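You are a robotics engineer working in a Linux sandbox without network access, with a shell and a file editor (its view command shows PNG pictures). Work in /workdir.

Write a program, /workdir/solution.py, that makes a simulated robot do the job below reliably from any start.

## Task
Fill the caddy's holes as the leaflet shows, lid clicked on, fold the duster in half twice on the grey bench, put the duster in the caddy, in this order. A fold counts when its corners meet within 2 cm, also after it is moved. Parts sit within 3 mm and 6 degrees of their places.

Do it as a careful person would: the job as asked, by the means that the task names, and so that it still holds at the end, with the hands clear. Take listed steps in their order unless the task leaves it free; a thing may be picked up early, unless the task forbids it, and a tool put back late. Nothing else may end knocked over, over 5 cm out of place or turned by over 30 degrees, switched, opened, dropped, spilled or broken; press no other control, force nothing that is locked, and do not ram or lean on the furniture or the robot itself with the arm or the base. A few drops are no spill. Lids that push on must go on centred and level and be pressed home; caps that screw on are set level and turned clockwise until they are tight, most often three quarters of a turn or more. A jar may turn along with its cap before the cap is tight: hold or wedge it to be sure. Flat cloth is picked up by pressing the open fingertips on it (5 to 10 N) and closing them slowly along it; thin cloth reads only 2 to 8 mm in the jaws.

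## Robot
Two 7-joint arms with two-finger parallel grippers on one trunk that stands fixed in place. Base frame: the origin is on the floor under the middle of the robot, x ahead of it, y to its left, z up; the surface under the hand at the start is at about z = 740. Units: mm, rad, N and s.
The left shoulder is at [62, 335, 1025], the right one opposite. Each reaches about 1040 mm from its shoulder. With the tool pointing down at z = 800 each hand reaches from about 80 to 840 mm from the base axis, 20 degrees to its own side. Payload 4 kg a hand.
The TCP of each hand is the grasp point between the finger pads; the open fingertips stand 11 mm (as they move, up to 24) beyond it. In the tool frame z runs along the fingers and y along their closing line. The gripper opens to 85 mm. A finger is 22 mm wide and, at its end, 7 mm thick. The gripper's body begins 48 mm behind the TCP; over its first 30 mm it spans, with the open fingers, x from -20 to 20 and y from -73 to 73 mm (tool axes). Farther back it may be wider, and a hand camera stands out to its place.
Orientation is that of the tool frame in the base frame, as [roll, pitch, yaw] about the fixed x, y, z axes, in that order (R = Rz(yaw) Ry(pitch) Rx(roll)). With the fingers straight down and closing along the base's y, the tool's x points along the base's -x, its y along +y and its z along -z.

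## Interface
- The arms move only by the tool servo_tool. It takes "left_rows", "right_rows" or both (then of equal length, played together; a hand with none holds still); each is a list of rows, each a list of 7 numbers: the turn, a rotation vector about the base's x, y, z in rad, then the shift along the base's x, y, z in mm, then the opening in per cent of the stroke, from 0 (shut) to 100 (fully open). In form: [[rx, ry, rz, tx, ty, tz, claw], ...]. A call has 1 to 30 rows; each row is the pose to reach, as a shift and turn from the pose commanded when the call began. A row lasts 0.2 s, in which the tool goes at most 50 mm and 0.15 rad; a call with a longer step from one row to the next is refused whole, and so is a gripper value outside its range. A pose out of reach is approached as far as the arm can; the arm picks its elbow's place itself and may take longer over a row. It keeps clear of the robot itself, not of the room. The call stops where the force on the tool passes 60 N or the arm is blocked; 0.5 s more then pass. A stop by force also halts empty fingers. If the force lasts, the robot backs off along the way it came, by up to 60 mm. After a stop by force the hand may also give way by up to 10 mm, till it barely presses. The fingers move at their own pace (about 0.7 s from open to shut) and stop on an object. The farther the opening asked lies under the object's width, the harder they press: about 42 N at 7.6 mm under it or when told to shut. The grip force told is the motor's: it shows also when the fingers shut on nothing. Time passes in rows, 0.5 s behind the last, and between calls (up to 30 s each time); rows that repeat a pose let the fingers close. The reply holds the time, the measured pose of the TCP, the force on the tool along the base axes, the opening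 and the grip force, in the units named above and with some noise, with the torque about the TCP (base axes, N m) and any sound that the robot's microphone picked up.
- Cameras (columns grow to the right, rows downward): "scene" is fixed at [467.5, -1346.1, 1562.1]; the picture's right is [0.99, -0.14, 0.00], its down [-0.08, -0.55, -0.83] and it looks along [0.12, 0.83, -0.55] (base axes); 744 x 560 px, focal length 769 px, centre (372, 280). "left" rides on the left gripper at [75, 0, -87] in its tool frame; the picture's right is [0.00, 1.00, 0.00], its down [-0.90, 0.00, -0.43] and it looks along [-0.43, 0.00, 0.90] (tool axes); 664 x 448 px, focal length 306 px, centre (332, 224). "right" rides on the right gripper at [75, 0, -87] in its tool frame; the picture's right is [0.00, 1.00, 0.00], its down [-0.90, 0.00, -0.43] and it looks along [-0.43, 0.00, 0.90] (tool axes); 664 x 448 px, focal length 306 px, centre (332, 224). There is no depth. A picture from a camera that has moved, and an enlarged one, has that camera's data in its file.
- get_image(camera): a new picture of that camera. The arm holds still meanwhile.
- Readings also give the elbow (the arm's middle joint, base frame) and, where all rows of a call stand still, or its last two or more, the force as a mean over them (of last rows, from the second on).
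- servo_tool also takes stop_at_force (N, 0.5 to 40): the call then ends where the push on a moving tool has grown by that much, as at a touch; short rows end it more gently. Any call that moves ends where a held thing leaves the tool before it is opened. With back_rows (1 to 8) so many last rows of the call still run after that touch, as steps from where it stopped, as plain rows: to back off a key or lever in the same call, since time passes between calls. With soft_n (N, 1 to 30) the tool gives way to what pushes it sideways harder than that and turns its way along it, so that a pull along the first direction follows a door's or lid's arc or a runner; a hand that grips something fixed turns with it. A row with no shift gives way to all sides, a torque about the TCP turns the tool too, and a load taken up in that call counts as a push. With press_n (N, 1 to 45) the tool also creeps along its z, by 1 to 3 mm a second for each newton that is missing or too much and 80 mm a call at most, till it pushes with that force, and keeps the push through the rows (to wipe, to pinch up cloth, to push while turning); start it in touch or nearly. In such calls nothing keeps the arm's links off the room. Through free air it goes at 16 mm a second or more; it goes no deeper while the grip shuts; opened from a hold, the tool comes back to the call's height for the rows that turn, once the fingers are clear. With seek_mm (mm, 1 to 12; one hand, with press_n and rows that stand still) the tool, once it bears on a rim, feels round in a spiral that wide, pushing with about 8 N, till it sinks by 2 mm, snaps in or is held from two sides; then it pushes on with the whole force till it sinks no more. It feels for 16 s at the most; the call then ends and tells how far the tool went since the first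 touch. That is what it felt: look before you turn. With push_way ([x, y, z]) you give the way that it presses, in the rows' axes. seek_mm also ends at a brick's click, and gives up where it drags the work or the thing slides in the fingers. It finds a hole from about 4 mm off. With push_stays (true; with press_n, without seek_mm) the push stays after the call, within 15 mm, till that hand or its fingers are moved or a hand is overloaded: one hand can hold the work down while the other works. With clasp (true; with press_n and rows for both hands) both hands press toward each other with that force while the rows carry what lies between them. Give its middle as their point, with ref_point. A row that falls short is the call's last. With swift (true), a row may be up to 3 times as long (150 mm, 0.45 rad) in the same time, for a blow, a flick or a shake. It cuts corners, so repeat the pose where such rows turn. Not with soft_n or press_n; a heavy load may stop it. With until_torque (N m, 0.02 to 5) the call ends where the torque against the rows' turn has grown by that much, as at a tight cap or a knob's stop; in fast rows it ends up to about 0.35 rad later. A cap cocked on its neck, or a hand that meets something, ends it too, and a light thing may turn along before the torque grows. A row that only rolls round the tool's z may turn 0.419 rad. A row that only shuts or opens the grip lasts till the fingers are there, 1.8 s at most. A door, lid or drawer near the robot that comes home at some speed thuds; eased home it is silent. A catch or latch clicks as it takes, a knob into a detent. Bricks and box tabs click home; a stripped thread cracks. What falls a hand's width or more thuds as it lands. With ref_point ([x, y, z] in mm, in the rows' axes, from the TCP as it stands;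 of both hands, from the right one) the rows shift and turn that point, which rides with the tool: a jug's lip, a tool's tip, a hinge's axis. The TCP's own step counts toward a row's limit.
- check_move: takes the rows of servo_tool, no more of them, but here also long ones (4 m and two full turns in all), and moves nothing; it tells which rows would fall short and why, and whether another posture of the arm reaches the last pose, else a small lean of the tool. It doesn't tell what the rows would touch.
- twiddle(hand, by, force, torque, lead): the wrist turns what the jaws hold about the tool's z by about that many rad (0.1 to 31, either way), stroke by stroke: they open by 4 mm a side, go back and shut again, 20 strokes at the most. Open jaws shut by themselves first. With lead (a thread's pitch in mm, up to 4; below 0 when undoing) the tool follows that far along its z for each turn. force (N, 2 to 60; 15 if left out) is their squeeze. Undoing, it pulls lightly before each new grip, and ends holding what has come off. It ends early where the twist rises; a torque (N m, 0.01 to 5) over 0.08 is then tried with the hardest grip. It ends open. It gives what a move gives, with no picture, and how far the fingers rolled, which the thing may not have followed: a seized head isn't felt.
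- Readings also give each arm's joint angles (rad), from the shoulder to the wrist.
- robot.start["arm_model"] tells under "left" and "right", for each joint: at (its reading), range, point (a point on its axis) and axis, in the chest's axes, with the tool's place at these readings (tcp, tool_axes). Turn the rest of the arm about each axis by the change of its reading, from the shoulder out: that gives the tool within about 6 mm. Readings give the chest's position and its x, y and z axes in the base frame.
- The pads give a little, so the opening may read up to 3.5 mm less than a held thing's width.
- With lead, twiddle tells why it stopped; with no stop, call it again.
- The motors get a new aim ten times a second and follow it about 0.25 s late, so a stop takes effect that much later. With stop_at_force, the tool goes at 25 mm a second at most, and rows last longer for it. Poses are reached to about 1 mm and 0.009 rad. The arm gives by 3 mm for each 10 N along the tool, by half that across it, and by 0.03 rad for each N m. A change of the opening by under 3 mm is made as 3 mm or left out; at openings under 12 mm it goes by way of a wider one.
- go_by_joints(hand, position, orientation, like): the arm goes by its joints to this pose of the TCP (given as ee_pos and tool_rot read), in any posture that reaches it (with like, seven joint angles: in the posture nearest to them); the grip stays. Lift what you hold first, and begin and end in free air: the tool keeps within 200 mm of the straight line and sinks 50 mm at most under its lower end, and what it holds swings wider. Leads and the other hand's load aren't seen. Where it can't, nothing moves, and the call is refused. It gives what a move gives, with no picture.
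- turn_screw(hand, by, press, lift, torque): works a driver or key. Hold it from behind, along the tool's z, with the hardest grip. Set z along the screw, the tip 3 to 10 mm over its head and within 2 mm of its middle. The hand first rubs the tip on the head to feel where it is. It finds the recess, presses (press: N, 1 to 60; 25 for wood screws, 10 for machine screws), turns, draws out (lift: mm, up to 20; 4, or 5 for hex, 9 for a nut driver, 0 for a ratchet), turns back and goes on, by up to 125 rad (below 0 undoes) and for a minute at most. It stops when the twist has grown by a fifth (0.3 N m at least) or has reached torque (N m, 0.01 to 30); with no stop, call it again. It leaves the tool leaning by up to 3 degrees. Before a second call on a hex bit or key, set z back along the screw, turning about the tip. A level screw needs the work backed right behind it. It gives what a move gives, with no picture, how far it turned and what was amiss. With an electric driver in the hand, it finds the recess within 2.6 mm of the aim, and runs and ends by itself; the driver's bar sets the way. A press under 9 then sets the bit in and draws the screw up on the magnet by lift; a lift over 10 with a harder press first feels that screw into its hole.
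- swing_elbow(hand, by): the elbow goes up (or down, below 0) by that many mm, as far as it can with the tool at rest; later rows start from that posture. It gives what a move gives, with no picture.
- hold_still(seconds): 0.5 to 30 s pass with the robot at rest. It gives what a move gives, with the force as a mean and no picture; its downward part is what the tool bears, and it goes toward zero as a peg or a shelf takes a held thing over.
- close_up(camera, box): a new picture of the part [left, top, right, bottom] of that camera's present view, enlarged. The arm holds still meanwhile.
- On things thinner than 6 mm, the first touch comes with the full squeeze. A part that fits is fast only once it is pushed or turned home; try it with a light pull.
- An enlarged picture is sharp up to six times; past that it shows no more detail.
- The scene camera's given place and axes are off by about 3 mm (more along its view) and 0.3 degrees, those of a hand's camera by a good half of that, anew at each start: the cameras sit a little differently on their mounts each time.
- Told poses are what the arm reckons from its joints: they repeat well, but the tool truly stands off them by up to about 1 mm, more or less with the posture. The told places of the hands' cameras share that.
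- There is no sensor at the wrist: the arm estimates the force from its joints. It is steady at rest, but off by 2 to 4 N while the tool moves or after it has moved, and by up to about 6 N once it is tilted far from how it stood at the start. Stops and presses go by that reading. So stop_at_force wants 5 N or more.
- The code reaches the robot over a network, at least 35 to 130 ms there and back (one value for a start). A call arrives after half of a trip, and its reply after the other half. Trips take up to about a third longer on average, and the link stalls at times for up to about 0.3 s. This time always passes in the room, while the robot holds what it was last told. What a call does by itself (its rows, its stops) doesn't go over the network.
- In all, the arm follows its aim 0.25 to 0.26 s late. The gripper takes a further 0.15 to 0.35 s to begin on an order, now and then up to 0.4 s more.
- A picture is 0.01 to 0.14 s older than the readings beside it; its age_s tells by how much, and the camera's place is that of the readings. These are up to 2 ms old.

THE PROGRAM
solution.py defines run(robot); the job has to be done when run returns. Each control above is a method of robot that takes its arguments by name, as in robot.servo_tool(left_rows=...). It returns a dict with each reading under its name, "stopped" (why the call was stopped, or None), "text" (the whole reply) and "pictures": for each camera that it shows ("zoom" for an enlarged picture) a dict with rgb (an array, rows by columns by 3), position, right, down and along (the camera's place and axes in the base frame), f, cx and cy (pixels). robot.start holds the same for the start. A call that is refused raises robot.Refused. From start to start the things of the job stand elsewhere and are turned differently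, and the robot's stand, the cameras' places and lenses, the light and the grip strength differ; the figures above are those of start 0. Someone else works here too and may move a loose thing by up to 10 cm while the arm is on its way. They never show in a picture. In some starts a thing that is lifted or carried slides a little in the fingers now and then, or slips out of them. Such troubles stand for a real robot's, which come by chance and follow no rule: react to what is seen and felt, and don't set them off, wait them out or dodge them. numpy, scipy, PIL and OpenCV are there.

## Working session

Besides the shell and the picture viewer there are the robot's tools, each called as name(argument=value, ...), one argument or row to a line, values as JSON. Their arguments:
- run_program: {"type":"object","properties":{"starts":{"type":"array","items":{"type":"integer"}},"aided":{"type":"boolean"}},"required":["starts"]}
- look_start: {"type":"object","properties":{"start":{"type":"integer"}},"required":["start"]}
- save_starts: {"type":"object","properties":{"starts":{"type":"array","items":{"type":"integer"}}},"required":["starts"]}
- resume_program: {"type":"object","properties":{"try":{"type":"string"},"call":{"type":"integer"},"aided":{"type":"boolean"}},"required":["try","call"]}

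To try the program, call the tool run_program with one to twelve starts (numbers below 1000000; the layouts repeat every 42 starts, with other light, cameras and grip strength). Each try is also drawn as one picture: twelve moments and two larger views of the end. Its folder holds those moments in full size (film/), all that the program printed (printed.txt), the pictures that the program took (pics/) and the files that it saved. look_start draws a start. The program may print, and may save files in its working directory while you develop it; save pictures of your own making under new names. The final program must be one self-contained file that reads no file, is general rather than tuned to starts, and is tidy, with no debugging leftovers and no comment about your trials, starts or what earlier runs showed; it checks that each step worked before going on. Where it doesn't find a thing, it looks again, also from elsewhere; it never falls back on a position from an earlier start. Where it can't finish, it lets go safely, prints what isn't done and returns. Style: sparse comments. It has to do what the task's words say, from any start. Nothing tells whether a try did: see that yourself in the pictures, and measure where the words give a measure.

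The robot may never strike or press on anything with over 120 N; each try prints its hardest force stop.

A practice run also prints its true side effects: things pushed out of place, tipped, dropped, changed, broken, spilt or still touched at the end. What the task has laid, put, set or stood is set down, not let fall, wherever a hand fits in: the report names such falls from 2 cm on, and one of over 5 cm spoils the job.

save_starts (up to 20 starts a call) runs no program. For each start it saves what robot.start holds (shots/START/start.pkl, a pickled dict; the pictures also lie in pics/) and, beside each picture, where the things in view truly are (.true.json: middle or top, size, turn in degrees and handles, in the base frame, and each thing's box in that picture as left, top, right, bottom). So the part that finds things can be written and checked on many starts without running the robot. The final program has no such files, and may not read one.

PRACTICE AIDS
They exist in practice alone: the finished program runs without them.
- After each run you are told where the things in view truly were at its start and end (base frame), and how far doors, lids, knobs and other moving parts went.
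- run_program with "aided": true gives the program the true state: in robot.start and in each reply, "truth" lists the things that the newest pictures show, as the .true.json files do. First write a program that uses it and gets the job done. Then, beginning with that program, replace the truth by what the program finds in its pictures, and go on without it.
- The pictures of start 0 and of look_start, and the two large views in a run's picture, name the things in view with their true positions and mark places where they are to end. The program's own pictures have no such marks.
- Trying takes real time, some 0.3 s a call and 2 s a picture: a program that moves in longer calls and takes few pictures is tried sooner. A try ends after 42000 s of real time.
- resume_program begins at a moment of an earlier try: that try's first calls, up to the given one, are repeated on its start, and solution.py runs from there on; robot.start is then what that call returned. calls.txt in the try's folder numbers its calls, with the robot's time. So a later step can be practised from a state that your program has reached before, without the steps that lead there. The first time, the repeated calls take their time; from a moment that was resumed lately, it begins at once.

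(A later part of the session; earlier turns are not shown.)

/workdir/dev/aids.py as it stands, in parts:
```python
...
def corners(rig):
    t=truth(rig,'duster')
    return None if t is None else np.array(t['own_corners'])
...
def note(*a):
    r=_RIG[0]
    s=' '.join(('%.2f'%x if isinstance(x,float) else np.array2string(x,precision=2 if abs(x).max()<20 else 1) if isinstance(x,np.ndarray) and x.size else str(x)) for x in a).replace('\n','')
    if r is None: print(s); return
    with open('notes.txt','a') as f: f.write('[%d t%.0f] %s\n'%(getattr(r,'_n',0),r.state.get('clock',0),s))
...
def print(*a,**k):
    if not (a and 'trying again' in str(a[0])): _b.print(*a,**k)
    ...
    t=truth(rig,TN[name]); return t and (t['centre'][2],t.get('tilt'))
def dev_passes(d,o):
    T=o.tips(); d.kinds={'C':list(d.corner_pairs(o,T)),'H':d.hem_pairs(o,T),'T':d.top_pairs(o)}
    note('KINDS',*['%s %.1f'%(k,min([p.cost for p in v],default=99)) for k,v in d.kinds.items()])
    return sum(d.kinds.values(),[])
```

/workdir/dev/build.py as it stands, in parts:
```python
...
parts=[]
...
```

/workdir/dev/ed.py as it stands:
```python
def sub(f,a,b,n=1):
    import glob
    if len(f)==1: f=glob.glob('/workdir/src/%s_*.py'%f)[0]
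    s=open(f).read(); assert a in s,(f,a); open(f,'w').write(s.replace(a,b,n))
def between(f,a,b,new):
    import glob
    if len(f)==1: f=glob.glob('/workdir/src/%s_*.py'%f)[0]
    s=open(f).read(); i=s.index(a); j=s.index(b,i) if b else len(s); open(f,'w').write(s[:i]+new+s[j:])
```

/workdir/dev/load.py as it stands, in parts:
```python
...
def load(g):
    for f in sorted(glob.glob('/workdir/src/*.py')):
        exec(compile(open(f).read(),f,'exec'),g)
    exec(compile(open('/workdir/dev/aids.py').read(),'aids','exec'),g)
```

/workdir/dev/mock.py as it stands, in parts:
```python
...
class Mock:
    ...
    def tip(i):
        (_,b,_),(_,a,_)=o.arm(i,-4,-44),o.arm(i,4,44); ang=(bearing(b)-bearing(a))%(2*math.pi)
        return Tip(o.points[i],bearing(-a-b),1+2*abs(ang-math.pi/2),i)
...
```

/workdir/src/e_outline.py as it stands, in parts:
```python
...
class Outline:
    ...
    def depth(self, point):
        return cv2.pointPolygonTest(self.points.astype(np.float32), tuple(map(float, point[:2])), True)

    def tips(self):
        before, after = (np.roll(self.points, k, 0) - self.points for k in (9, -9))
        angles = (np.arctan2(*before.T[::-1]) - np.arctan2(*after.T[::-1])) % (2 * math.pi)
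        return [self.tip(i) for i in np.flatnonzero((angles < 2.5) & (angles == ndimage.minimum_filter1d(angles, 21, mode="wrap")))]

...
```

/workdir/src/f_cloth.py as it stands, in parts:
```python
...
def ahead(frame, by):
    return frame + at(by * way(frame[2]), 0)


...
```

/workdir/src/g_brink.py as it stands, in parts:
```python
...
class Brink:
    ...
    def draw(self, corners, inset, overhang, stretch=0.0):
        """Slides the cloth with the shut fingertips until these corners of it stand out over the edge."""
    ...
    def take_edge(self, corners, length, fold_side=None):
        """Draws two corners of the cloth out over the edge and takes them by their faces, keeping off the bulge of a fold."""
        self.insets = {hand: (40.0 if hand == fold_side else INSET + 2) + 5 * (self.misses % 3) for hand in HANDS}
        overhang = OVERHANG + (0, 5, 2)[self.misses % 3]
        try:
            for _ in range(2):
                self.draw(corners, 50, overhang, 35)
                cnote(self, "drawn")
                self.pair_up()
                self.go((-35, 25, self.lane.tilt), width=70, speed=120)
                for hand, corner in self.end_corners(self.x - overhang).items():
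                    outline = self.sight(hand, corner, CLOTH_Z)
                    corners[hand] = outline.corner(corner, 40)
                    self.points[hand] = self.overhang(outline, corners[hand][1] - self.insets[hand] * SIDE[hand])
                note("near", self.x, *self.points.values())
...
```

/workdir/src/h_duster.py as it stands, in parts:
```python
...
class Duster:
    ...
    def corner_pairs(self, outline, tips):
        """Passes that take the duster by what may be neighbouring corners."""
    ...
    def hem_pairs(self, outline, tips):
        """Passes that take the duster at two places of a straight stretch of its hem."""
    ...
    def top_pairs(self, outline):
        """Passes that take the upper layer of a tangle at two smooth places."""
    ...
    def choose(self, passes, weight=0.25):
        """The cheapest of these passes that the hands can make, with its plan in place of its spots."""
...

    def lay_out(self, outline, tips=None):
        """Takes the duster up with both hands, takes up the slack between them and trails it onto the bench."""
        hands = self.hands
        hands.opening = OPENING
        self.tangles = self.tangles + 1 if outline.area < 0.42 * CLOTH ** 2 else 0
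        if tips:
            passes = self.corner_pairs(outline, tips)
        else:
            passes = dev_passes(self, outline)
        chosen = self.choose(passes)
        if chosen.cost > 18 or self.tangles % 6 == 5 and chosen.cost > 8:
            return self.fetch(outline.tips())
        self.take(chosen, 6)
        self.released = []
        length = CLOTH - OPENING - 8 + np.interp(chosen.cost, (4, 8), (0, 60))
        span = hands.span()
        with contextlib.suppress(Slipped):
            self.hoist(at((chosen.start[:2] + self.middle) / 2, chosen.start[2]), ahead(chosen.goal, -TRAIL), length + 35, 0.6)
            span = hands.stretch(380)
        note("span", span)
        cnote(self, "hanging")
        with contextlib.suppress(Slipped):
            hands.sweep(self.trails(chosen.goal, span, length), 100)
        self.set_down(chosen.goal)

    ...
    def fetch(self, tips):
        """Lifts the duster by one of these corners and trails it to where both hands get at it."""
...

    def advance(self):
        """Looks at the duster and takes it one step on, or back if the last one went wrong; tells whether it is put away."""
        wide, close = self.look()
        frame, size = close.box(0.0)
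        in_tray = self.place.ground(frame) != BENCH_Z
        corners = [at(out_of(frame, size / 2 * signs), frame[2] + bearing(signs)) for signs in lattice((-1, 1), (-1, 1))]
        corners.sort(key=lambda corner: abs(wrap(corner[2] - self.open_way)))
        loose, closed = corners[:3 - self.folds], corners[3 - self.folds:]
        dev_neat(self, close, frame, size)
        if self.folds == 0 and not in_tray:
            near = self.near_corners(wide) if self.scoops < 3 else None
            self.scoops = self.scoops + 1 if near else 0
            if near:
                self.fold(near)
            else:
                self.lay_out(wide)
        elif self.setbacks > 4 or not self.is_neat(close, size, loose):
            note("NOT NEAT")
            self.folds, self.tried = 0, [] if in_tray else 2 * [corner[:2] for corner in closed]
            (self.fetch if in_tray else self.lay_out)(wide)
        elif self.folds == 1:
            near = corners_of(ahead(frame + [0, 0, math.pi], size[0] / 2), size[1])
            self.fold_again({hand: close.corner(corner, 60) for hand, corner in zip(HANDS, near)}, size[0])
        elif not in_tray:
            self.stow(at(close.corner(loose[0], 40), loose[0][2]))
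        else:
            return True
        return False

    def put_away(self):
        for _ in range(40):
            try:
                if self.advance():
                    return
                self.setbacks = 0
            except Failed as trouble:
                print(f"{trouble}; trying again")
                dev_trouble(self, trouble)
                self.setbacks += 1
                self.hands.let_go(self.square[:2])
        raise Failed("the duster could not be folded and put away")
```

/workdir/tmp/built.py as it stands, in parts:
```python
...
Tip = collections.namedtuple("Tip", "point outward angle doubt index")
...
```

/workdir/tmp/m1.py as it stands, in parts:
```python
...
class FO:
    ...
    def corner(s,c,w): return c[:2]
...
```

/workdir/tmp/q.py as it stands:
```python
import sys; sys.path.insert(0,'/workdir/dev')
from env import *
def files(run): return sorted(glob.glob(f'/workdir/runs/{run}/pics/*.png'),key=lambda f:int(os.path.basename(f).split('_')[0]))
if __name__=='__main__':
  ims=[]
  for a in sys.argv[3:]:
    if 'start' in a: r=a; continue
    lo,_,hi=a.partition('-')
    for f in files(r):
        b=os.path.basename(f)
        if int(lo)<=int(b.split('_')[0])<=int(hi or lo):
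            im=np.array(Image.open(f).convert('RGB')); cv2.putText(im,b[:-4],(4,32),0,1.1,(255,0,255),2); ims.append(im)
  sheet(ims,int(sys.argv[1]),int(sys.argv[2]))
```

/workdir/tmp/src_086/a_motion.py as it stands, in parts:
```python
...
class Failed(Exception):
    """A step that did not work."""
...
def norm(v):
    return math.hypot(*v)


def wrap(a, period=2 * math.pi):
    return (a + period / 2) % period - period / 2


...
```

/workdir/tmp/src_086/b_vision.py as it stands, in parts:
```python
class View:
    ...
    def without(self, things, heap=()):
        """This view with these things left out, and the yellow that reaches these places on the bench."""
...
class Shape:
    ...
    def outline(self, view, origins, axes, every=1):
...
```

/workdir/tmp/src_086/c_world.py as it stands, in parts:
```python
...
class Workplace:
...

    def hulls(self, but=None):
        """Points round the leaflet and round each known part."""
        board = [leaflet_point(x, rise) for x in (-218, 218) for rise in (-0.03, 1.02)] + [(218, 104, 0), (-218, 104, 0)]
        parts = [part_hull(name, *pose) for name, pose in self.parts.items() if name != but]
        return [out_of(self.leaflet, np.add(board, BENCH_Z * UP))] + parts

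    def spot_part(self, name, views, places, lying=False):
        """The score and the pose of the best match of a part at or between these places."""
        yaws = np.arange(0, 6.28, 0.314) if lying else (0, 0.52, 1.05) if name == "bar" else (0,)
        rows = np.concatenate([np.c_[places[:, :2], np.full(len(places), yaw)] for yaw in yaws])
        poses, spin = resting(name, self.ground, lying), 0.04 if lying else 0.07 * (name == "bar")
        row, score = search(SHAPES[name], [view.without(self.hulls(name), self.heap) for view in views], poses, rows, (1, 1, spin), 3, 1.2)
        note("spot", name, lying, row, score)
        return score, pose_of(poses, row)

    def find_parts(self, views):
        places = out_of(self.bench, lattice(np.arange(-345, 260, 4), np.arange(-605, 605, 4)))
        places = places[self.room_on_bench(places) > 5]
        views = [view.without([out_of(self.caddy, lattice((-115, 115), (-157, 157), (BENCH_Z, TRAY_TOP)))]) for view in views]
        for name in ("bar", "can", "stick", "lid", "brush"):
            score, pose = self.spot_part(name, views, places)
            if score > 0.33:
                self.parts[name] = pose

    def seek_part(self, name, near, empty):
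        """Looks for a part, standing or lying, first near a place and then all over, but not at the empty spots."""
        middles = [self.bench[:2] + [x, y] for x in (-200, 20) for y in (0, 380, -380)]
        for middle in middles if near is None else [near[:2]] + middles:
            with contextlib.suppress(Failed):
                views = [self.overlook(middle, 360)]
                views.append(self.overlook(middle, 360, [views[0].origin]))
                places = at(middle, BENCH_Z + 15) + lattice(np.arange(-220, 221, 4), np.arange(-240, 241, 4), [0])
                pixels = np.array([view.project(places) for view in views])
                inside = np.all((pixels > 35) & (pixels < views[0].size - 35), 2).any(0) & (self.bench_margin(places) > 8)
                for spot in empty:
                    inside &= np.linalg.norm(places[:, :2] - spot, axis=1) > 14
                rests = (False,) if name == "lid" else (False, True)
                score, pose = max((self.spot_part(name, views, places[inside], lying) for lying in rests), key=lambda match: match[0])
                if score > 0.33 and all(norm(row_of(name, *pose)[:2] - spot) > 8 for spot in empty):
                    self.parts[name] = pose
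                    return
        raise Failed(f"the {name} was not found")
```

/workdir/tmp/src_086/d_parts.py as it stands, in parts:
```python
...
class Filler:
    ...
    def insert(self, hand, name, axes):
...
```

```bash
cd /workdir && time python3 tmp/w1.py; cat tmp/m1.py dev/mock.py
```

```text
4  25 | can .39 t.62 /lid .17 t.28 | lid .64 t1.00 /can .30 t.62 | sti .50 t.92 /bru .19 t.61 | bar .52 t.85 /sti .07 t.00 | bru .46 t.84 /bar .06 t.04
4  26 | can .48 t.75 /lid .18 t.41 | lid .70 t1.00 /can .52 t.90 | sti .44 t.89 /lid .20 t.81 | bar .60 t.94 /sti .05 t.00 | bru .41 t.81 /sti .10 t.42
4  31 | can .52 t.82 /lid .16 t.24 | lid .62 t.98 /can .62 t.91 | sti .48 t.91 /lid .19 t.75 | bar .58 t.92 /bru .57 t.92 | bru .50 t.91 /bar .07 t.01
4  32 | can .50 t.87 /sti .13 t.37 | lid .70 t1.00 /can .32 t.67 | sti .56 t.88 /lid .16 t.74 | bar .60 t1.00 /can .05 t.00 | bru .47 t.88 /sti .10 t.09
4  33 | can .55 t.82 /lid .20 t.33 | lid .76 t1.00 /can .35 t.86 | sti .68 t.99 /lid .23 t.85 | bar .54 t.91 /sti .11 t.00 | bru .38 t.77 /sti .10 t.00
4  34 | can .53 t.84 /lid .23 t.47 | lid .70 t1.00 /can .30 t.75 | sti .69 t1.00 /lid .27 t.93 | bar .53 t.85 /bru .06 t.00 | bru .54 t.94 /lid .08 t.24
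4  35 | can .54 t.82 /lid .32 t.46 | lid .76 t1.00 /can .34 t.65 | sti .64 t1.00 /lid .27 t.78 | bar .60 t.96 /can .05 t.00 | bru .48 t.94 /lid .14 t.38
4  37 | can .51 t.76 /lid .25 t.29 | lid .71 t1.00 /can .31 t.76 | sti .53 t.92 /lid .36 t.92 | bar .61 t.95 /can .04 t.00 | bru .55 t1.00 /lid .10 t.41
4  38 | can .48 t.70 /lid .24 t.25 | lid .75 t1.00 /can .43 t.72 | sti .44 t.81 /lid .34 t.97 | bar .63 t1.00 /can .05 t.00 | bru .43 t.93 /lid .12 t.42
4  43 | can .46 t.78 /lid .23 t.43 | lid .62 t.99 /can .47 t.87 | sti .43 t.92 /lid .36 t.99 | bar .40 t.83 /bru .05 t.00 | bru .42 t.89 /bar .08 t.09
4  45 | can .53 t.84 /lid .21 t.36 | lid .70 t1.00 /can .30 t.65 | sti .52 t.91 /lid .28 t.84 | bar .60 t1.00 /bru .06 t.00 | bru .61 t.96 /lid .07 t.20
4  60 | can .53 t.80 /lid .18 t.33 | lid .70 t.99 /can .33 t.66 | sti .65 t1.00 /lid .27 t.89 | bar .63 t.96 /can .05 t.00 | bru .56 t1.00 /bar .09 t.36
6 100 | can .49 t.78 /lid .21 t.34 | lid .72 t1.00 /can .62 t.97 | sti .68 t1.00 /lid .26 t.85 | bar .60 t.94 /bru .07 t.00 | bru .55 t.92 /sti .06 t.01
6 101 | can .53 t.77 /lid .24 t.34 | lid .69 t1.00 /can .63 t.91 | sti .51 t.92 /lid .35 t.97 | bar .63 t1.00 /sti .07 t.00 | bru .56 t1.00 /bar .11 t.48
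6 102 | can .39 t.64 /lid .16 t.33 | lid .67 t1.00 /can .43 t.90 | sti .60 t1.00 /lid .19 t.84 | bar .61 t.96 /can .05 t.00 | bru .54 t1.00 /bar .08 t.27
6 103 | can .46 t.74 /lid .20 t.39 | lid .73 t1.00 /can .33 t.79 | sti .58 t.90 /lid .25 t.82 | bar .60 t.97 /bru .06 t.00 | bru .63 t.97 /lid .09 t.46
6 104 | can .69 t.99 /lid .13 t.27 | lid .67 t1.00 /can .54 t.91 | sti .51 t.81 /lid .13 t.64 | bar .55 t.87 /bru .07 t.00 | bru .52 t.94 /lid .52 t.94
6 105 | can .50 t.78 /lid .17 t.34 | lid .69 t1.00 /can .29 t.83 | sti .56 t.92 /lid .27 t.88 | bar .63 t1.00 /bru .08 t.00 | bru .65 t1.00 /bar .06 t.07
6 106 | can .53 t.78 /lid .28 t.42 | lid .71 t1.00 /can .33 t.73 | sti .51 t.88 /lid .35 t.91 | bar .55 t1.00 /sti .08 t.00 | bru .55 t.98 /lid .10 t.20
6 107 | can .39 t.54 /lid .18 t.43 | lid .75 t1.00 /can .59 t.98 | sti .48 t.81 /lid .23 t.86 | bar .56 t.88 /bru .05 t.00 | bru .56 t.90 /bar .07 t.03
6 108 | can .46 t.73 /lid .48 t.73 | lid .71 t1.00 /can .41 t.95 | sti .54 t.90 /lid .38 t1.00 | bar .50 t.93 /bru .07 t.00 | bru .51 t.96 /can .51 t.96
6 111 | can .52 t.81 /lid .21 t.34 | lid .71 t1.00 /can .33 t.68 | sti .56 t.93 /lid .26 t.83 | bar .58 t.91 /bru .07 t.00 | bru .60 t.98 /bar .09 t.34
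6 112 | can .50 t.76 /bru .12 t.17 | lid .65 t.99 /can .33 t.56 | sti .56 t.91 /bru .18 t.51 | bar .58 t.94 /lid .58 t.94 | bru .57 t1.00 /bar .10 t.21
6 113 | can .41 t.64 /lid .24 t.45 | lid .77 t1.00 /can .43 t.73 | sti .46 t.85 /lid .35 t1.00 | bar .66 t1.00 /lid .07 t.00 | bru .60 t1.00 /lid .07 t.18
import sys; sys.path.insert(0,'/workdir/dev')
from mock import *
import time
env.dev_held=lambda *a:None
BX=[0]
class FO:
    def __init__(s,p): s.points=np.array([[BX[0]-24,p[1]+k] for k in range(-60,60,4)])
    def corner(s,c,w): return c[:2]
def one(s):
    t0=time.time(); p,d=setup(s); stage='lay'; t1=time.time()-t0; b=d.brink; r=p.rig.robot; W=[]
    BX[0]=b.x; b.sight=lambda h,p,*a:FO(p)
    def nx(): W.append(r.worst); r.worst=0; d.hands.go({hand: d.lookout(hand, d.middle) for hand in HANDS}, STROKE)
    try:
        o=outline_of(rect(d.square,156,156)); d.middle=d.square[:2]; nx(); d.lay_out(o); stage='fold1'; nx()
        d.fold(d.near_corners(o)); stage='fold2'; nx()
        d.fold_again({h:d.middle+[-156,78*SIDE[h]] for h in HANDS},312); stage='stow'; nx()
        b.sight=lambda h,p,*a:FO(p); d.stow(np.array([b.x+165,b.narrow.y+78*np.sign(d.open_way),d.open_way])); stage='ok'; nx()
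    except Failed as e: stage+=' '+str(e)+' '+' | '.join([l for l in LOG if 'FAULT' in l or 'ROUTE' in l][-2:])
    X=[l[7:] for l in LOG if l.startswith('X')][1:]
    L=lambda l:'%.1f y%d t%.2f s%s'%(l.cost,l.y,l.tilt,','.join('%.2f'%a[1,2] for a in l.upright.values()))
    return '%d E%d y%d %s %s w%s'%(s,b.x,b.narrow.y,X,stage,np.array(W[1:]))+''.join('@  '+l for l in LOG if l.startswith('HARD') and len(sys.argv)>1)
if __name__=='__main__':
    import multiprocessing as mp
    for r in mp.Pool(2).imap(one,[int(a) for a in sys.argv[1:]] or range(42)): print('\n'.join(' '.join(l.split())[:260] for l in r.split('@')))
import os; os.environ['OPENBLAS_NUM_THREADS']='1'
import sys; sys.path.insert(0,'/workdir/dev')
import env
from env import *
LOG=[]
def _note(*a): LOG.append(' '.join('%.2f'%x if isinstance(x,float) else str(x) for x in a))
env.note=_note; env.cnote=env.zoom_scene=env.tipinfo=lambda *a:None
Rig.call=env._call0
class Mock:
    class Refused(Exception): pass
    def __init__(s):
        s.j={h:plain_posture(h,*PARK[h]) for h in HANDS}; s.w={h:85. for h in HANDS}; s.t=0; s.start=s.state(); s.worst=0; s.gap=999
    def state(s):
        d={'stopped':None,'clock':s.t,'text':''}
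        for h in HANDS:
            _,_,p,R=chain(h,s.j[h]); d.update({h+'_ee_pos':p,h+'_tool_rot':Rotation.from_matrix(R).as_euler('xyz'),h+'_width':s.w[h],h+'_ft_force':[0,0,0],h+'_joint angles':s.j[h]})
        u=unit(d['right_ee_pos']-d['left_ee_pos']); d['left_ft_force']=3*u; d['right_ft_force']=-3*u
        return d
    def servo_tool(s,**a):
        for h in HANDS:
            if h+'_rows' in a:
                _,_,p,R=chain(h,s.j[h]); rows=np.array(a[h+'_rows']); n=len(rows)
                assert np.linalg.norm(np.diff(np.r_[np.zeros((1,3)),rows[:,3:6]],axis=0),axis=1).max()<=50
                js=rehearse(h,s.j[h],[(p+r[3:6],turn(r[:3])@R) for r in rows]); s.j[h]=js[-1]; s.w[h]=max(2,rows[-1,6]*.85); w,k=max((joint_strain(np.r_[j[:5],max(abs(j[5]),.3),j[6]]),k) for k,j in enumerate(js)); s.worst=max(s.worst,w)
                mast=min(np.linalg.norm(forearm_balls(h,j)[:,:2],axis=1).min() for j in js); sing=min(abs(j[5]) for j in js)
                if w>1.35 or mast<93 or sing<0.12:
                    import traceback; st=[f'{f.name}:{f.lineno}' for f in traceback.extract_stack() if 'g_brink' in f.filename or 'h_duster' in f.filename][-2:]
                    LOG.append(f'HARD {h[0]} {w:.1f} m{mast:.0f} s{sing:.2f} {k}/{n} {js[k]} '+' '.join(st))
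        s.t+=.5+.2*n
        return s.state()
    def swing_elbow(s,hand,by): s.j[hand]=plain_posture(hand,*chain(hand,s.j[hand])[2:]); return s.state()
    def go_by_joints(s,hand,like,**k): s.j[hand]=np.array(like); return s.state()
def outline_of(poly):
    o=Outline.__new__(Outline); P=np.array(list(poly)+[poly[0]],float)[:,:2]
    if cv2.contourArea(P.astype(np.float32),True)<0: P=P[::-1]
    run=np.r_[0,np.cumsum(np.linalg.norm(np.diff(P,axis=0),axis=1))]
    o.points=np.stack([np.interp(np.arange(0,run[-1],2),run,a) for a in P.T],1)
    m=cv2.moments(o.points.astype(np.float32)); o.area=m['m00']; o.middle=np.array([m['m10'],m['m01']])/o.area; o.whole=True
    def tip(i):
        (_,b,_),(_,a,_)=o.arm(i,-4,-44),o.arm(i,4,44); ang=(bearing(b)-bearing(a))%(2*math.pi)
        return Tip(o.points[i],bearing(-a-b),1+2*abs(ang-math.pi/2),i)
    o.tip=tip; o.spill=lambda i:1; o.shading=lambda p:.03
    return o
def rect(f,a,b): return out_of(f,[(a,b),(-a,b),(-a,-b),(a,-b)])
def setup(s):
    p=layout(s); p.rig=Rig(Mock()); p.heap=np.array(p.box)[:,:2]; d=Duster(p); p.heap=np.zeros((0,2)); LOG.clear(); p.seek_caddy=p.picture=lambda *a:None; p.find_caddy=lambda v:True; return p,d
real	0m39.568s
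user	1m12.997s
sys	0m0.854s
```

```bash
cd /workdir && cat > tmp/e1.py <<'EOF'
import sys; sys.path.insert(0,'/workdir/dev')
from ed import *
sub('c','''        for name in ("bar", "can", "stick", "lid", "brush"):
            score, pose = self.spot_part(name, views, places)
            if score > 0.33:
                self.parts[name] = pose
''','''        readings = []
        for tins in itertools.permutations(("can", "lid")):
            self.parts, total = {}, 0.0
            for name in ("bar", *tins, "stick", "brush"):
                score, pose = self.spot_part(name, views, places, [name])
                if score > 0.33:
                    self.parts[name], total = pose, total + score
            readings.append((total, self.parts))
        self.parts = max(readings, key=lambda reading: reading[0])[1]
''')
sub('c','def hulls(self, but=None):','def hulls(self, but=()):')
sub('c','self.parts.items() if name != but]','self.parts.items() if name not in but]')
sub('c','''    def spot_part(self, name, views, places, lying=False):
        """The score and the pose of the best match of a part at or between these places."""''','''    def spot_part(self, name, views, places, doubted, lying=False):
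        """The score and the pose of the best match of a part round these places, where no part but a doubted one is."""''')
sub('c','view.without(self.hulls(name), self.heap) for view in views], poses','view.without(self.hulls(doubted), self.heap) for view in views], poses')
sub('c','''        for middle in middles if near is None else [near[:2]] + middles:
''','''        middles = middles if near is None else [near[:2]] + middles
        for doubted, middle in itertools.product(([name], PARTS[PARTS.index(name):]), middles):
''')
sub('c','''                score, pose = max((self.spot_part(name, views, places[inside], lying) for lying in rests), key=lambda match: match[0])
''','''                matches = [self.spot_part(name, views, places[inside], doubted, lying) for lying in rests]
                score, pose = max(matches, key=lambda match: match[0])
''')
sub('c','''                    self.parts[name] = pose
                    return
        raise Failed(f"the {name} was not found")''','''                    self.parts = {other: known for other, known in self.parts.items() if norm(known[0] - pose[0]) > 22}
                    self.parts[name] = pose
                    return
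        raise Failed(f"the {name} was not found")''')
EOF
python3 tmp/e1.py; grep -n "hulls(" src/*.py; grep -n "^PARTS" src/*.py; cat tmp/q.py; cat tmp/y4.py; cat tmp/y2.py
```

```text
src/c_world.py:335:    def hulls(self, but=()):
src/c_world.py:346:        row, score = search(SHAPES[name], [view.without(self.hulls(doubted), self.heap) for view in views], poses, rows, (1, 1, spin), 3, 1.2)
src/d_parts.py:217:        view = self.rig.peer(hand, at(self.seat(name)[0], BLOCK_TOP), 95).without([held] + place.hulls())
src/b_vision.py:357:PARTS = tuple(SHAPES)
import sys; sys.path.insert(0,'/workdir/dev')
from env import *
def files(run): return sorted(glob.glob(f'/workdir/runs/{run}/pics/*.png'),key=lambda f:int(os.path.basename(f).split('_')[0]))
if __name__=='__main__':
  ims=[]
  for a in sys.argv[3:]:
    if 'start' in a: r=a; continue
    lo,_,hi=a.partition('-')
    for f in files(r):
        b=os.path.basename(f)
        if int(lo)<=int(b.split('_')[0])<=int(hi or lo):
            im=np.array(Image.open(f).convert('RGB')); cv2.putText(im,b[:-4],(4,32),0,1.1,(255,0,255),2); ims.append(im)
  sheet(ims,int(sys.argv[1]),int(sys.argv[2]))
import sys; sys.path.insert(0,'/workdir/tmp')
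from y1 import *
for r,ns in (('086_start100',(319,966,1003,1025)),('086_start101',(212,610,629,653)),('086_start104',(364,620,857,878,921,1091,1124)),('086_start105',(247,382,517,648,753,804,935,1056))):
    for fs in select([r]+[str(n) for n in ns]):
        o,V=load_look(fs); c=Outline(V,o.middle)
        print(r[-3:],num(fs[0]),['%.1f/%.1f'%tuple(k.bluntness(k.points[np.argmax(k.points@[-1,s])]) for k in (o,c)) for s in (1,-1)],end=' | ')
print()
for r,ns in (('086_start100',(343,344)),('086_start101',(677,678)),('086_start104',(389,390,643,644,944,945,1148,1149))):
    for f in files(r):
        if num(f) in ns:
            v=handview(raw(f),None,2); p=v.on_level(v.size/2,741.5)[:2]; c=Outline([v],p,least=300)
            q=c.corner(at(p,bearing(p-c.middle)),60); print(r[-3:],num(f),'%.1f'%c.bluntness(q),end=' | ')
import sys; sys.path.insert(0,'/workdir/tmp'); sys.path.insert(0,'/workdir/dev')
from mock import setup
from y1 import *
import time
D={}
def one(fs):
    s=int(fs[0].split('start')[1].split('/')[0])
    if s not in D: D[s]=setup(s)[1]
    d=D[s]; o,V=load_look(fs); im,f=canvas(o,V); d.hands.opening=OPENING
    far=o.points[o.points[:,0]>o.points[:,0].max()-60]; x=o.points[:,0].max()-25
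    d.released=np.linspace([x,far[:,1].max()-30],[x,far[:,1].min()+30],11) if num(fs[0])>165 else []
    t=time.time(); dev_passes(d,o)
    for i,(k,col) in enumerate(zip('CHT',((255,0,0),(0,0,255),(0,130,0)))):
        c=d.choose(d.kinds[k])
        if c.spots is None: continue
        cv2.putText(im,'%s%.1f'%(k,c.cost),(150+i*130,34),0,1.1,col,2)
        for sp,_ in c.spots.values(): cv2.line(im,f(out_of(sp,(0,-31))),f(out_of(sp,(0,31))),col,5-i)
    cv2.putText(im,'%d'%num(fs[0]),(4,34),0,1.2,(255,0,255),2); cv2.putText(im,'%.1fs'%(time.time()-t),(4,540),0,1,(255,255,255),2); return im
if __name__=='__main__':
    import multiprocessing as mp
    sheet(mp.Pool(2).map(one,select(sys.argv[3:])),int(sys.argv[1]),int(sys.argv[2]))
```

```bash
cd /workdir && cat src/a_motion.py
```

```text
import collections
import contextlib
import copy
import itertools
import math

import cv2
import numpy as np
from scipy import ndimage, optimize
from scipy.spatial.transform import Rotation

HANDS = ("left", "right")
OTHER = {"left": "right", "right": "left"}
SIDE = {"left": 1.0, "right": -1.0}
SHOULDER = {"left": np.array([60.0, 330.0, 1025.0]), "right": np.array([60.0, -330.0, 1025.0])}
UPPER_ARM, FOREARM, WRIST_TO_TCP = 421.0, 314.5, 309.5
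WRIST_REACH = 712.0
MAST_ROOM = 95.0
STROKE = 85.0
CAMERA_AT = np.array([75.0, 0.0, -87.3])
CAMERA_AXES = np.array([[0.0, 1.0, 0.0], [-0.9022, 0.0, -0.4313], [-0.4313, 0.0, 0.9022]]).T
BENCH_Z = 740.0
UP = np.array([0.0, 0.0, 1.0])


class Failed(Exception):
    """A step that did not work."""


def unit(v):
    v = np.asarray(v, float)
    return v / max(norm(v), 1e-9)


def norm(v):
    return math.hypot(*v)


def wrap(a, period=2 * math.pi):
    return (a + period / 2) % period - period / 2


def at(xy, z):
    return np.array([xy[0], xy[1], z], float)


def way(angle):
    return np.array([math.cos(angle), math.sin(angle)])


def bearing(v):
    return math.atan2(v[1], v[0])


def across(v):
    return np.array([-v[1], v[0]])


def turn(vector):
    return Rotation.from_rotvec(vector).as_matrix()


def tool_axes(heading, pitch=0.0):
    """Fingers down with the camera towards heading; pitch swings the fingertips that way."""
    c, s, cp, sp = math.cos(heading), math.sin(heading), math.cos(pitch), math.sin(pitch)
    return np.array([[c * cp, s, c * sp], [s * cp, -c, s * sp], [sp, 0.0, -cp]])


def leaning(heading, lean):
    """Like tool_axes, with the fingertips swung along the level vector lean by its length."""
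    return turn([lean[1], -lean[0], 0.0]) @ tool_axes(heading)


def split_axes(axes):
    """The heading and the lean of a tool orientation."""
    z = axes[:, 2]
    lean = unit(z[:2]) * math.atan2(norm(z[:2]), -z[2])
    return math.atan2(axes[1, 0] + axes[0, 1], axes[0, 0] - axes[1, 1]), lean


def wrist_of(hand, pos, axes):
    return np.asarray(pos) - WRIST_TO_TCP * axes[:, 2] - SHOULDER[hand]


def wrist_roll(hand, pos, axes, joints=None):
    """How far the camera is turned from pointing away from the shoulder."""
    spin, bend, roll = (plain_posture(hand, pos, axes) if joints is None else joints)[4:]
    rough = -SIDE[hand] * (roll + spin * max(math.cos(bend), 0))
    return rough + wrap(split_axes(axes)[0] - bearing(wrist_of(hand, pos, axes)) - rough)


def hinge(index, angle):
    """The turn of one joint: even joints roll about the link, odd ones bend it."""
    c, s = math.cos(angle), math.sin(angle)
    return np.array([[c, 0, s], [0, 1, 0], [-s, 0, c]] if index % 2 else [[c, -s, 0], [s, c, 0], [0, 0, 1]])


def senses(hand):
    return np.array([-SIDE[hand], 1, SIDE[hand], 1, SIDE[hand], 1, SIDE[hand]])


def chain(hand, joints):
    """The places and axes of an arm's joints, and the pose of its tool."""
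    frame, point, points, axes = np.eye(3), SHOULDER[hand], [], []
    for index, (sense, length) in enumerate(zip(senses(hand), (0, 0, UPPER_ARM, 0, FOREARM, 0, WRIST_TO_TCP))):
        points.append(point)
        axes.append(sense * frame[:, 2 - index % 2])
        frame = frame @ hinge(index, sense * joints[index])
        point = point + length * frame[:, 2]
    return np.array(points), np.array(axes), point, frame * [-1, -1, 1]


def rehearse(hand, joints, poses):
    """The postures that an arm takes on its way through these closely spaced poses."""
    postures = []
    for pos, axes in poses:
        for _ in range(2):
            points, hinges, tcp, tool = chain(hand, joints)
            jacobian = np.r_[np.cross(hinges, tcp - points).T / 1000, hinges.T]
            error = np.r_[(pos - tcp) / 1000, np.cross(tool.T, axes.T).sum(0) / 2]
            joints = joints + jacobian.T @ np.linalg.solve(jacobian @ jacobian.T + 1e-4 * np.eye(6), error)
        postures.append(joints)
    return postures


def ball_joint(frame):
    """The roll, bend and roll that make up a turn."""
    return bearing(frame[:, 2]), math.acos(max(-1, min(1, frame[2, 2]))), math.atan2(frame[2, 1], -frame[2, 0])


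def plain_posture(hand, pos, axes, swivel=0.0):
    """The joint angles for a pose with the elbow straight up, or swung outward by swivel."""
    wrist = wrist_of(hand, pos, axes)
    span, rise = norm(wrist), math.atan2(wrist[2], norm(wrist[:2]))
    lift, dip = (math.acos(max(-1, min(1, (a * a + span * span - b * b) / (2 * a * span))))
                 for a, b in ((UPPER_ARM, FOREARM), (FOREARM, UPPER_ARM)))
    shoulder = bearing(wrist), math.pi / 2 - rise - lift, 0
    upper = hinge(0, shoulder[0]) @ hinge(1, shoulder[1])
    if swivel:
        upper = turn(-SIDE[hand] * swivel * unit(wrist)) @ upper
        shoulder = ball_joint(upper)
    return senses(hand) * [*shoulder, lift + dip, *ball_joint((upper @ hinge(1, lift + dip)).T @ axes * [-1, -1, 1])]


def backhand_posture(hand, pos, axes, swivel):
    """Like plain_posture, with the wrist bent the other way."""
    return wrap(plain_posture(hand, pos, axes, swivel) * [1, 1, 1, 1, 1, -1, 1] + [0, 0, 0, 0, math.pi, 0, math.pi])


def joint_strain(joints):
    """Zero for an easy posture, one or more near the end of a joint's range or with a joint stretched straight."""
    swing, _, twist, elbow, spin, bend, roll = joints
    return max(0.0, 1 + max((0.51 - elbow) / 0.53, (elbow - 2.46) / 0.14, (0.2 - bend) / 0.25, (bend - 1.96) / 0.2,
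                            (abs(roll) - 2.6) / 0.7, (max(abs(spin), abs(twist), abs(swing) + 0.6) - 2.5) / 0.8))


def strain(hand, pos, axes):
    wrist, joints = wrist_of(hand, pos, axes), plain_posture(hand, pos, axes)
    return max(joint_strain(joints), 1 + (norm(wrist) - WRIST_REACH) / 70, 1 + (170 - norm(wrist[:2])) / 60,
               1 + (0.06 - joints[1]) / 0.15, 1 + (MAST_ROOM - norm((wrist + SHOULDER[hand])[:2])) / 60)


def fingertip(width):
    """How far the fingertips stand beyond the TCP at this opening."""
    return math.sqrt(57.15 ** 2 - (width / 2 - 4.9) ** 2) - 32.4


def eased(count):
    t = np.arange(1, count + 1) / count
    return 0.5 * t + 0.25 * (1 - np.cos(math.pi * t))


class Rig:
    """The robot's arms and cameras, in absolute poses and millimetres of opening."""

    def __init__(self, robot):
        self.robot = robot
        self.state = dict(robot.start)
        self.claw = {hand: STROKE for hand in HANDS}
        self.mount = {hand: np.zeros(3) for hand in HANDS}
        self.cast = {}
        self.lens = {}
        self.sounds = ""

    def call(self, name, **arguments):
        try:
            reply = getattr(self.robot, name)(**arguments)
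        except self.robot.Refused as refusal:
            raise Failed(f"the robot refused {name}") from refusal
        self.state.update(reply)
        self.sounds += str(reply.get("heard", ""))
        return reply

    def pos(self, hand):
        return np.array(self.state[hand + "_ee_pos"], float)

    def axes(self, hand):
        return Rotation.from_euler("xyz", self.state[hand + "_tool_rot"]).as_matrix()

    def width(self, hand):
        return self.state[hand + "_width"]

    def force(self, hand):
        return np.array(self.state[hand + "_ft_force"], float)

    def joints(self, hand):
        return np.array(self.state[hand + "_joint angles"], float)

    def roll(self, hand):
        return wrist_roll(hand, self.pos(hand), self.axes(hand), self.joints(hand))

    def play(self, tracks, **options):
        """Runs lists of (position, axes, opening), one for each hand, at five a second."""
        count = len(next(iter(tracks.values())))
        origin = {hand: (self.pos(hand), self.axes(hand)) for hand in tracks}
        for first in range(0, count, 30):
            rows = {}
            for hand, track in tracks.items():
                pos, axes = origin[hand]
                part = track[first:first + 30]
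                rows[hand + "_rows"] = [
                    [*map(float, Rotation.from_matrix(r @ axes.T).as_rotvec()), *map(float, p - pos),
                     float(np.clip(100 * w / STROKE, 0, 100))] for p, r, w in part]
                origin[hand] = part[-1][:2]
                self.claw[hand] = part[-1][2]
            reply = self.call("servo_tool", **rows, **options)
            if reply["stopped"]:
                break
        return reply

    def leg(self, hand, start, goal, roll):
        """The straight way between two poses that keeps the wrist in range, and its length in rows."""
        heading, lean = split_axes(start[1])
        goal_heading, goal_lean = split_axes(goal[1])
        swing = wrap(bearing(wrist_of(hand, *goal)) - bearing(wrist_of(hand, *start)))
        rough = wrist_roll(hand, *goal) - roll + swing
        spin = wrap(goal_heading - heading)
        if abs(spin) > 0.15 and self.joints(hand)[5] > -0.3:
            spin = rough + wrap(spin - rough)

        def pose(t):
            return start[0] + t * (goal[0] - start[0]), leaning(heading + t * spin, lean + t * (goal_lean - lean))
        return pose, norm(goal[0] - start[0]), abs(spin) + norm(goal_lean - lean)

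    def legs(self, hand, goals):
        start, roll = (self.pos(hand), self.axes(hand)), self.roll(hand)
        for pos, axes in goals:
            goal = start[0] if pos is None else np.asarray(pos, float), start[1] if axes is None else axes
            yield self.leg(hand, start, goal, roll)
            start, roll = goal, wrist_roll(hand, *goal) if axes is not None else roll

    def poses_along(self, hand, goals):
        return [pose(t) for pose, length, angle in self.legs(hand, goals)
                for t in np.linspace(0, 1, 2 + int(length / 20 + angle / 0.2))]

    def follow(self, routes, claws=None, speed=185.0, **options):
        """Takes the hands together through their lists of (position, axes); None keeps what a hand has."""
        tracks = {hand: [] for hand in routes}
        claws = {**self.claw, **{hand: w for hand, w in (claws or {}).items() if w is not None}}
        for legs in zip(*(self.legs(hand, goals) for hand, goals in routes.items())):
            count = max(math.ceil(max(length / (0.2 * speed), angle / 0.112, 1)) for _, length, angle in legs)
            for hand, (pose, _, _) in zip(routes, legs):
                tracks[hand] += [(*pose(t), claws[hand]) for t in eased(count)]
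        return self.play(tracks, **options)

    def reach(self, routes, claws=None, speed=185.0):
        """Like follow, where the hands have to arrive."""
        self.follow(routes, claws, speed)
        if not all(self.is_at(hand, *poses[-1], 12) for hand, poses in routes.items()):
            raise Failed("the hands did not reach their places")

    def move(self, hand, pos=None, axes=None, claw=None, **options):
        return self.follow({hand: [(pos, axes)]}, {hand: claw}, **options)

    def shift(self, hand, by, **options):
        return self.move(hand, self.pos(hand) + by, **options)

    def jaws(self, openings, rows=1, **options):
        """Takes the jaws of each hand to an opening, evenly over so many rows."""
        tracks = {hand: [(self.pos(hand), self.axes(hand), w)
                         for w in np.linspace(self.claw[hand], goal, rows + 1)[1:]]
                  for hand, goal in openings.items()}
        return self.play({hand: track + track[-1:] * 2 for hand, track in tracks.items()}, **options)

    def look(self, camera, box=None):
        if box is None:
            picture = self.call("get_image", camera=camera)["pictures"][camera]
        else:
            picture = self.call("close_up", camera=camera, box=[int(b) for b in box])["pictures"]["zoom"]
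        return self.view_of(camera, picture)

    def peer(self, hand, point, radius):
        """An enlarged picture from a hand of what lies round a point."""
        local = CAMERA_AXES.T @ (self.axes(hand).T @ (point - self.pos(hand)) - CAMERA_AT)
        lens = self.lens[hand]
        half = np.minimum(lens.size / lens.size[1] * max(radius * lens.f / local[2], 40), lens.size / 2)
        middle = np.clip(lens.f * local[:2] / local[2] + lens.centre, half, lens.size - half)
        return self.look(hand, [*(middle - half), *(middle + half)])

    def unwind(self, hand, pos, axes, posture=None):
        """Goes to a pose by the joints, into a posture or else with the elbow up."""
        posture = plain_posture(hand, pos, axes) if posture is None else posture
        self.call("go_by_joints", hand=hand, position=[float(p) for p in pos], like=posture.tolist(),
                  orientation=[float(a) for a in Rotation.from_matrix(axes).as_euler("xyz")])

    def is_at(self, hand, pos, axes, within=6.0):
        return norm(self.pos(hand) - pos) < within and Rotation.from_matrix(self.axes(hand) @ axes.T).magnitude() < 0.05

    def view_of(self, camera, picture):
        view = View(picture, self.cast.get(camera))
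        if camera in HANDS:
            view.ride(self.pos(camera), self.axes(camera), self.width(camera), self.mount[camera])
            self.lens.setdefault(camera, view)
        return view
```

```bash
cd /workdir && cat > tmp/e1.py <<'EOF'
import sys; sys.path.insert(0,'/workdir/dev')
from ed import *
sub('c','''                    self.parts = {other: known for other, known in self.parts.items() if norm(known[0] - pose[0]) > 22}
                    self.parts[name] = pose
''','''                    for other in doubted:
                        if other in self.parts and norm(self.parts[other][0] - pose[0]) < 22:
                            del self.parts[other]
                    self.parts[name] = pose
''')
sub('h','''            self.folds, self.tried = 0, [] if in_tray else 2 * [corner[:2] for corner in closed]
            (self.fetch if in_tray else self.lay_out)(wide)
''','''            self.unfold(wide, loose, in_tray)
''')
sub('h','''        corners.sort(key=lambda corner: abs(wrap(corner[2] - self.open_way)))
        loose, closed = corners[:3 - self.folds], corners[3 - self.folds:]
''','''        loose = sorted(corners, key=lambda corner: abs(wrap(corner[2] - self.open_way)))[:3 - self.folds]
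''')
sub('h','''    def advance(self):''','''    def unfold(self, outline, loose, in_tray):
        """Opens the duster again by its top layer, pinching well inside the loose corners."""
        inner = [Tip(ahead(corner, -28)[:2], corner[2], 1.0, 0) for corner in loose if self.folds and outline.depth(ahead(corner, -50)) > 10]
        self.folds, self.tried, self.released = 0, self.tried if self.folds == 0 else [], []
        if in_tray or len(inner) == len(loose) == 1:
            self.fetch(inner + [tip._replace(doubt=tip.doubt + 2) for tip in outline.tips()])
        else:
            self.lay_out(outline, inner)

    def advance(self):''')
sub('h','''    def lay_out(self, outline, tips=None):''','''    def lay_out(self, outline, known=()):''')
sub('h','''        if tips:
            passes = self.corner_pairs(outline, tips)
        else:
            passes = dev_passes(self, outline)
        chosen = self.choose(passes)
        if chosen.cost > 18 or self.tangles % 6 == 5 and chosen.cost > 8:
            return self.fetch(outline.tips())
''','''        tips = outline.tips()
        chosen = self.choose(self.corner_pairs(outline, known))
        if chosen.spots is None:
            chosen = self.choose([*self.corner_pairs(outline, tips), *self.hem_pairs(outline, tips), *self.top_pairs(outline)])
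            dev_passes(self, outline, chosen)
        if chosen.cost > 18 or self.tangles % 6 == 5 and chosen.cost > 8:
            return self.fetch(tips)
''')
sub('h','for _ in range(40):','for _ in range(100):')
sub('g','self.draw(corners, 50, overhang, 35)','self.draw(corners, 50 if fold_side else 36, overhang, 35)')
between('/workdir/dev/aids.py','def dev_passes',None,'''def dev_passes(d,o,chosen=None):
    T=o.tips(); d.kinds={'C':list(d.corner_pairs(o,T)),'H':d.hem_pairs(o,T),'T':d.top_pairs(o)}
    if chosen is not None and chosen.spots:
        k=[k for k,v in d.kinds.items() if any(np.allclose(p.start,chosen.start) for p in v)][0]; print(k,end=' ')
        note('KINDS',k,*['%s %.1f'%(k,min([p.cost for p in v],default=99)) for k,v in d.kinds.items()])
''')
sub('/workdir/dev/mock.py',"o.shading=lambda p:.03","o.crease=lambda *a:.2")
sub('/workdir/dev/mock.py',"env.cnote=","env.dev_passes=env.cnote=")
EOF
python3 tmp/e1.py; python3 dev/build.py; time python3 tmp/m1.py | awk '{print $1,$2,$3,$(NF-4),$(NF-3),$(NF-2),$(NF-1),$NF}' | paste - -
```

```text
unused bluntness
undefined set()
twice []
2584 lines, longest 149
0 E415 y0 ok w[0.7 0.8 1.2 0.3]	1 E215 y0 ok w[0. 1. 1.3 0.2]
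2 E465 y0 ok w[1. 1. 1.1 0.8]	3 E215 y0 ok w[0. 1. 1.3 0.4]
4 E365 y0 ok w[0.5 0.7 1.2 0.7]	5 E315 y0 ok w[0. 1.2 1.2 0.5]
6 E315 y0 ok w[0. 1.2 1.2 0.5]	7 E265 y0 w[0. 1.1 1.3 0. ]
8 E415 y0 ok w[0.7 0.8 1.2 0.6]	9 E215 y0 ok w[0. 1. 1.3 0.3]
10 E315 y0 ok w[0. 1.2 1.2 0.5]	11 E415 y0 ok w[1.3 1.1 1.2 0.9]
12 E265 y0 ok w[0. 1.1 1.3 0.6]	13 E365 y0 ok w[0.5 0.7 1.2 0.2]
14 E415 y0 ok w[1.1 1. 1.2 0.3]	15 E465 y0 ok w[1.3 1.1 1.1 0.4]
16 E315 y0 ok w[0. 1.2 1.2 0.3]	17 E315 y0 ok w[0. 1.2 1.2 0.9]
18 E215 y0 ok w[0. 1. 1.3 0.2]	19 E265 y0 ok w[0. 1.1 1.3 0.4]
20 E365 y40 ok w[0.6 1.1 1.2 0.7]	21 E315 y0 ok w[0. 1.2 1.2 0.3]
22 E365 y40 ok w[0.9 1.1 1.2 0.4]	23 E315 y0 ok w[0. 1.2 1.2 0.9]
24 E365 y100 ok w[0.8 0.9 1.3 0.5]	25 E415 y0 ok w[0.7 0.8 1.2 0.6]
26 E365 y0 ok w[0.5 0.7 1.2 0.7]	27 E315 y0 w[0. 1.2 1.2 0. ]
28 E365 y0 ok w[0.5 0.7 1.2 0.4]	29 E265 y0 ok w[0. 1.1 1.3 0.4]
30 E365 y0 ok w[0.5 0.7 1.2 0.9]	31 E265 y60 w[0. 1.2 1.3 0. ]
32 E265 y0 ok w[0. 1.1 1.3 0.7]	33 E465 y0 ok w[1. 1. 1.1 0.6]
34 E315 y0 ok w[0. 1.2 1.2 0.5]	35 E415 y0 ok w[0.7 0.8 1.2 0.5]
36 E315 y-60 ok w[0.3 0.7 1.3 0.5]	37 E315 y0 ok w[0. 1.2 1.2 0.5]
38 E315 y0 w[0. 1.2 1.2 1. ]	39 E215 y0 ok w[0. 1. 1.3 0.6]
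40 E365 y0 ok w[0.6 0.7 1.2 0.4]	41 E365 y0 ok w[0.5 0.7 1.2 0.4]
real	1m13.943s
user	2m19.267s
sys	0m0.122s
```

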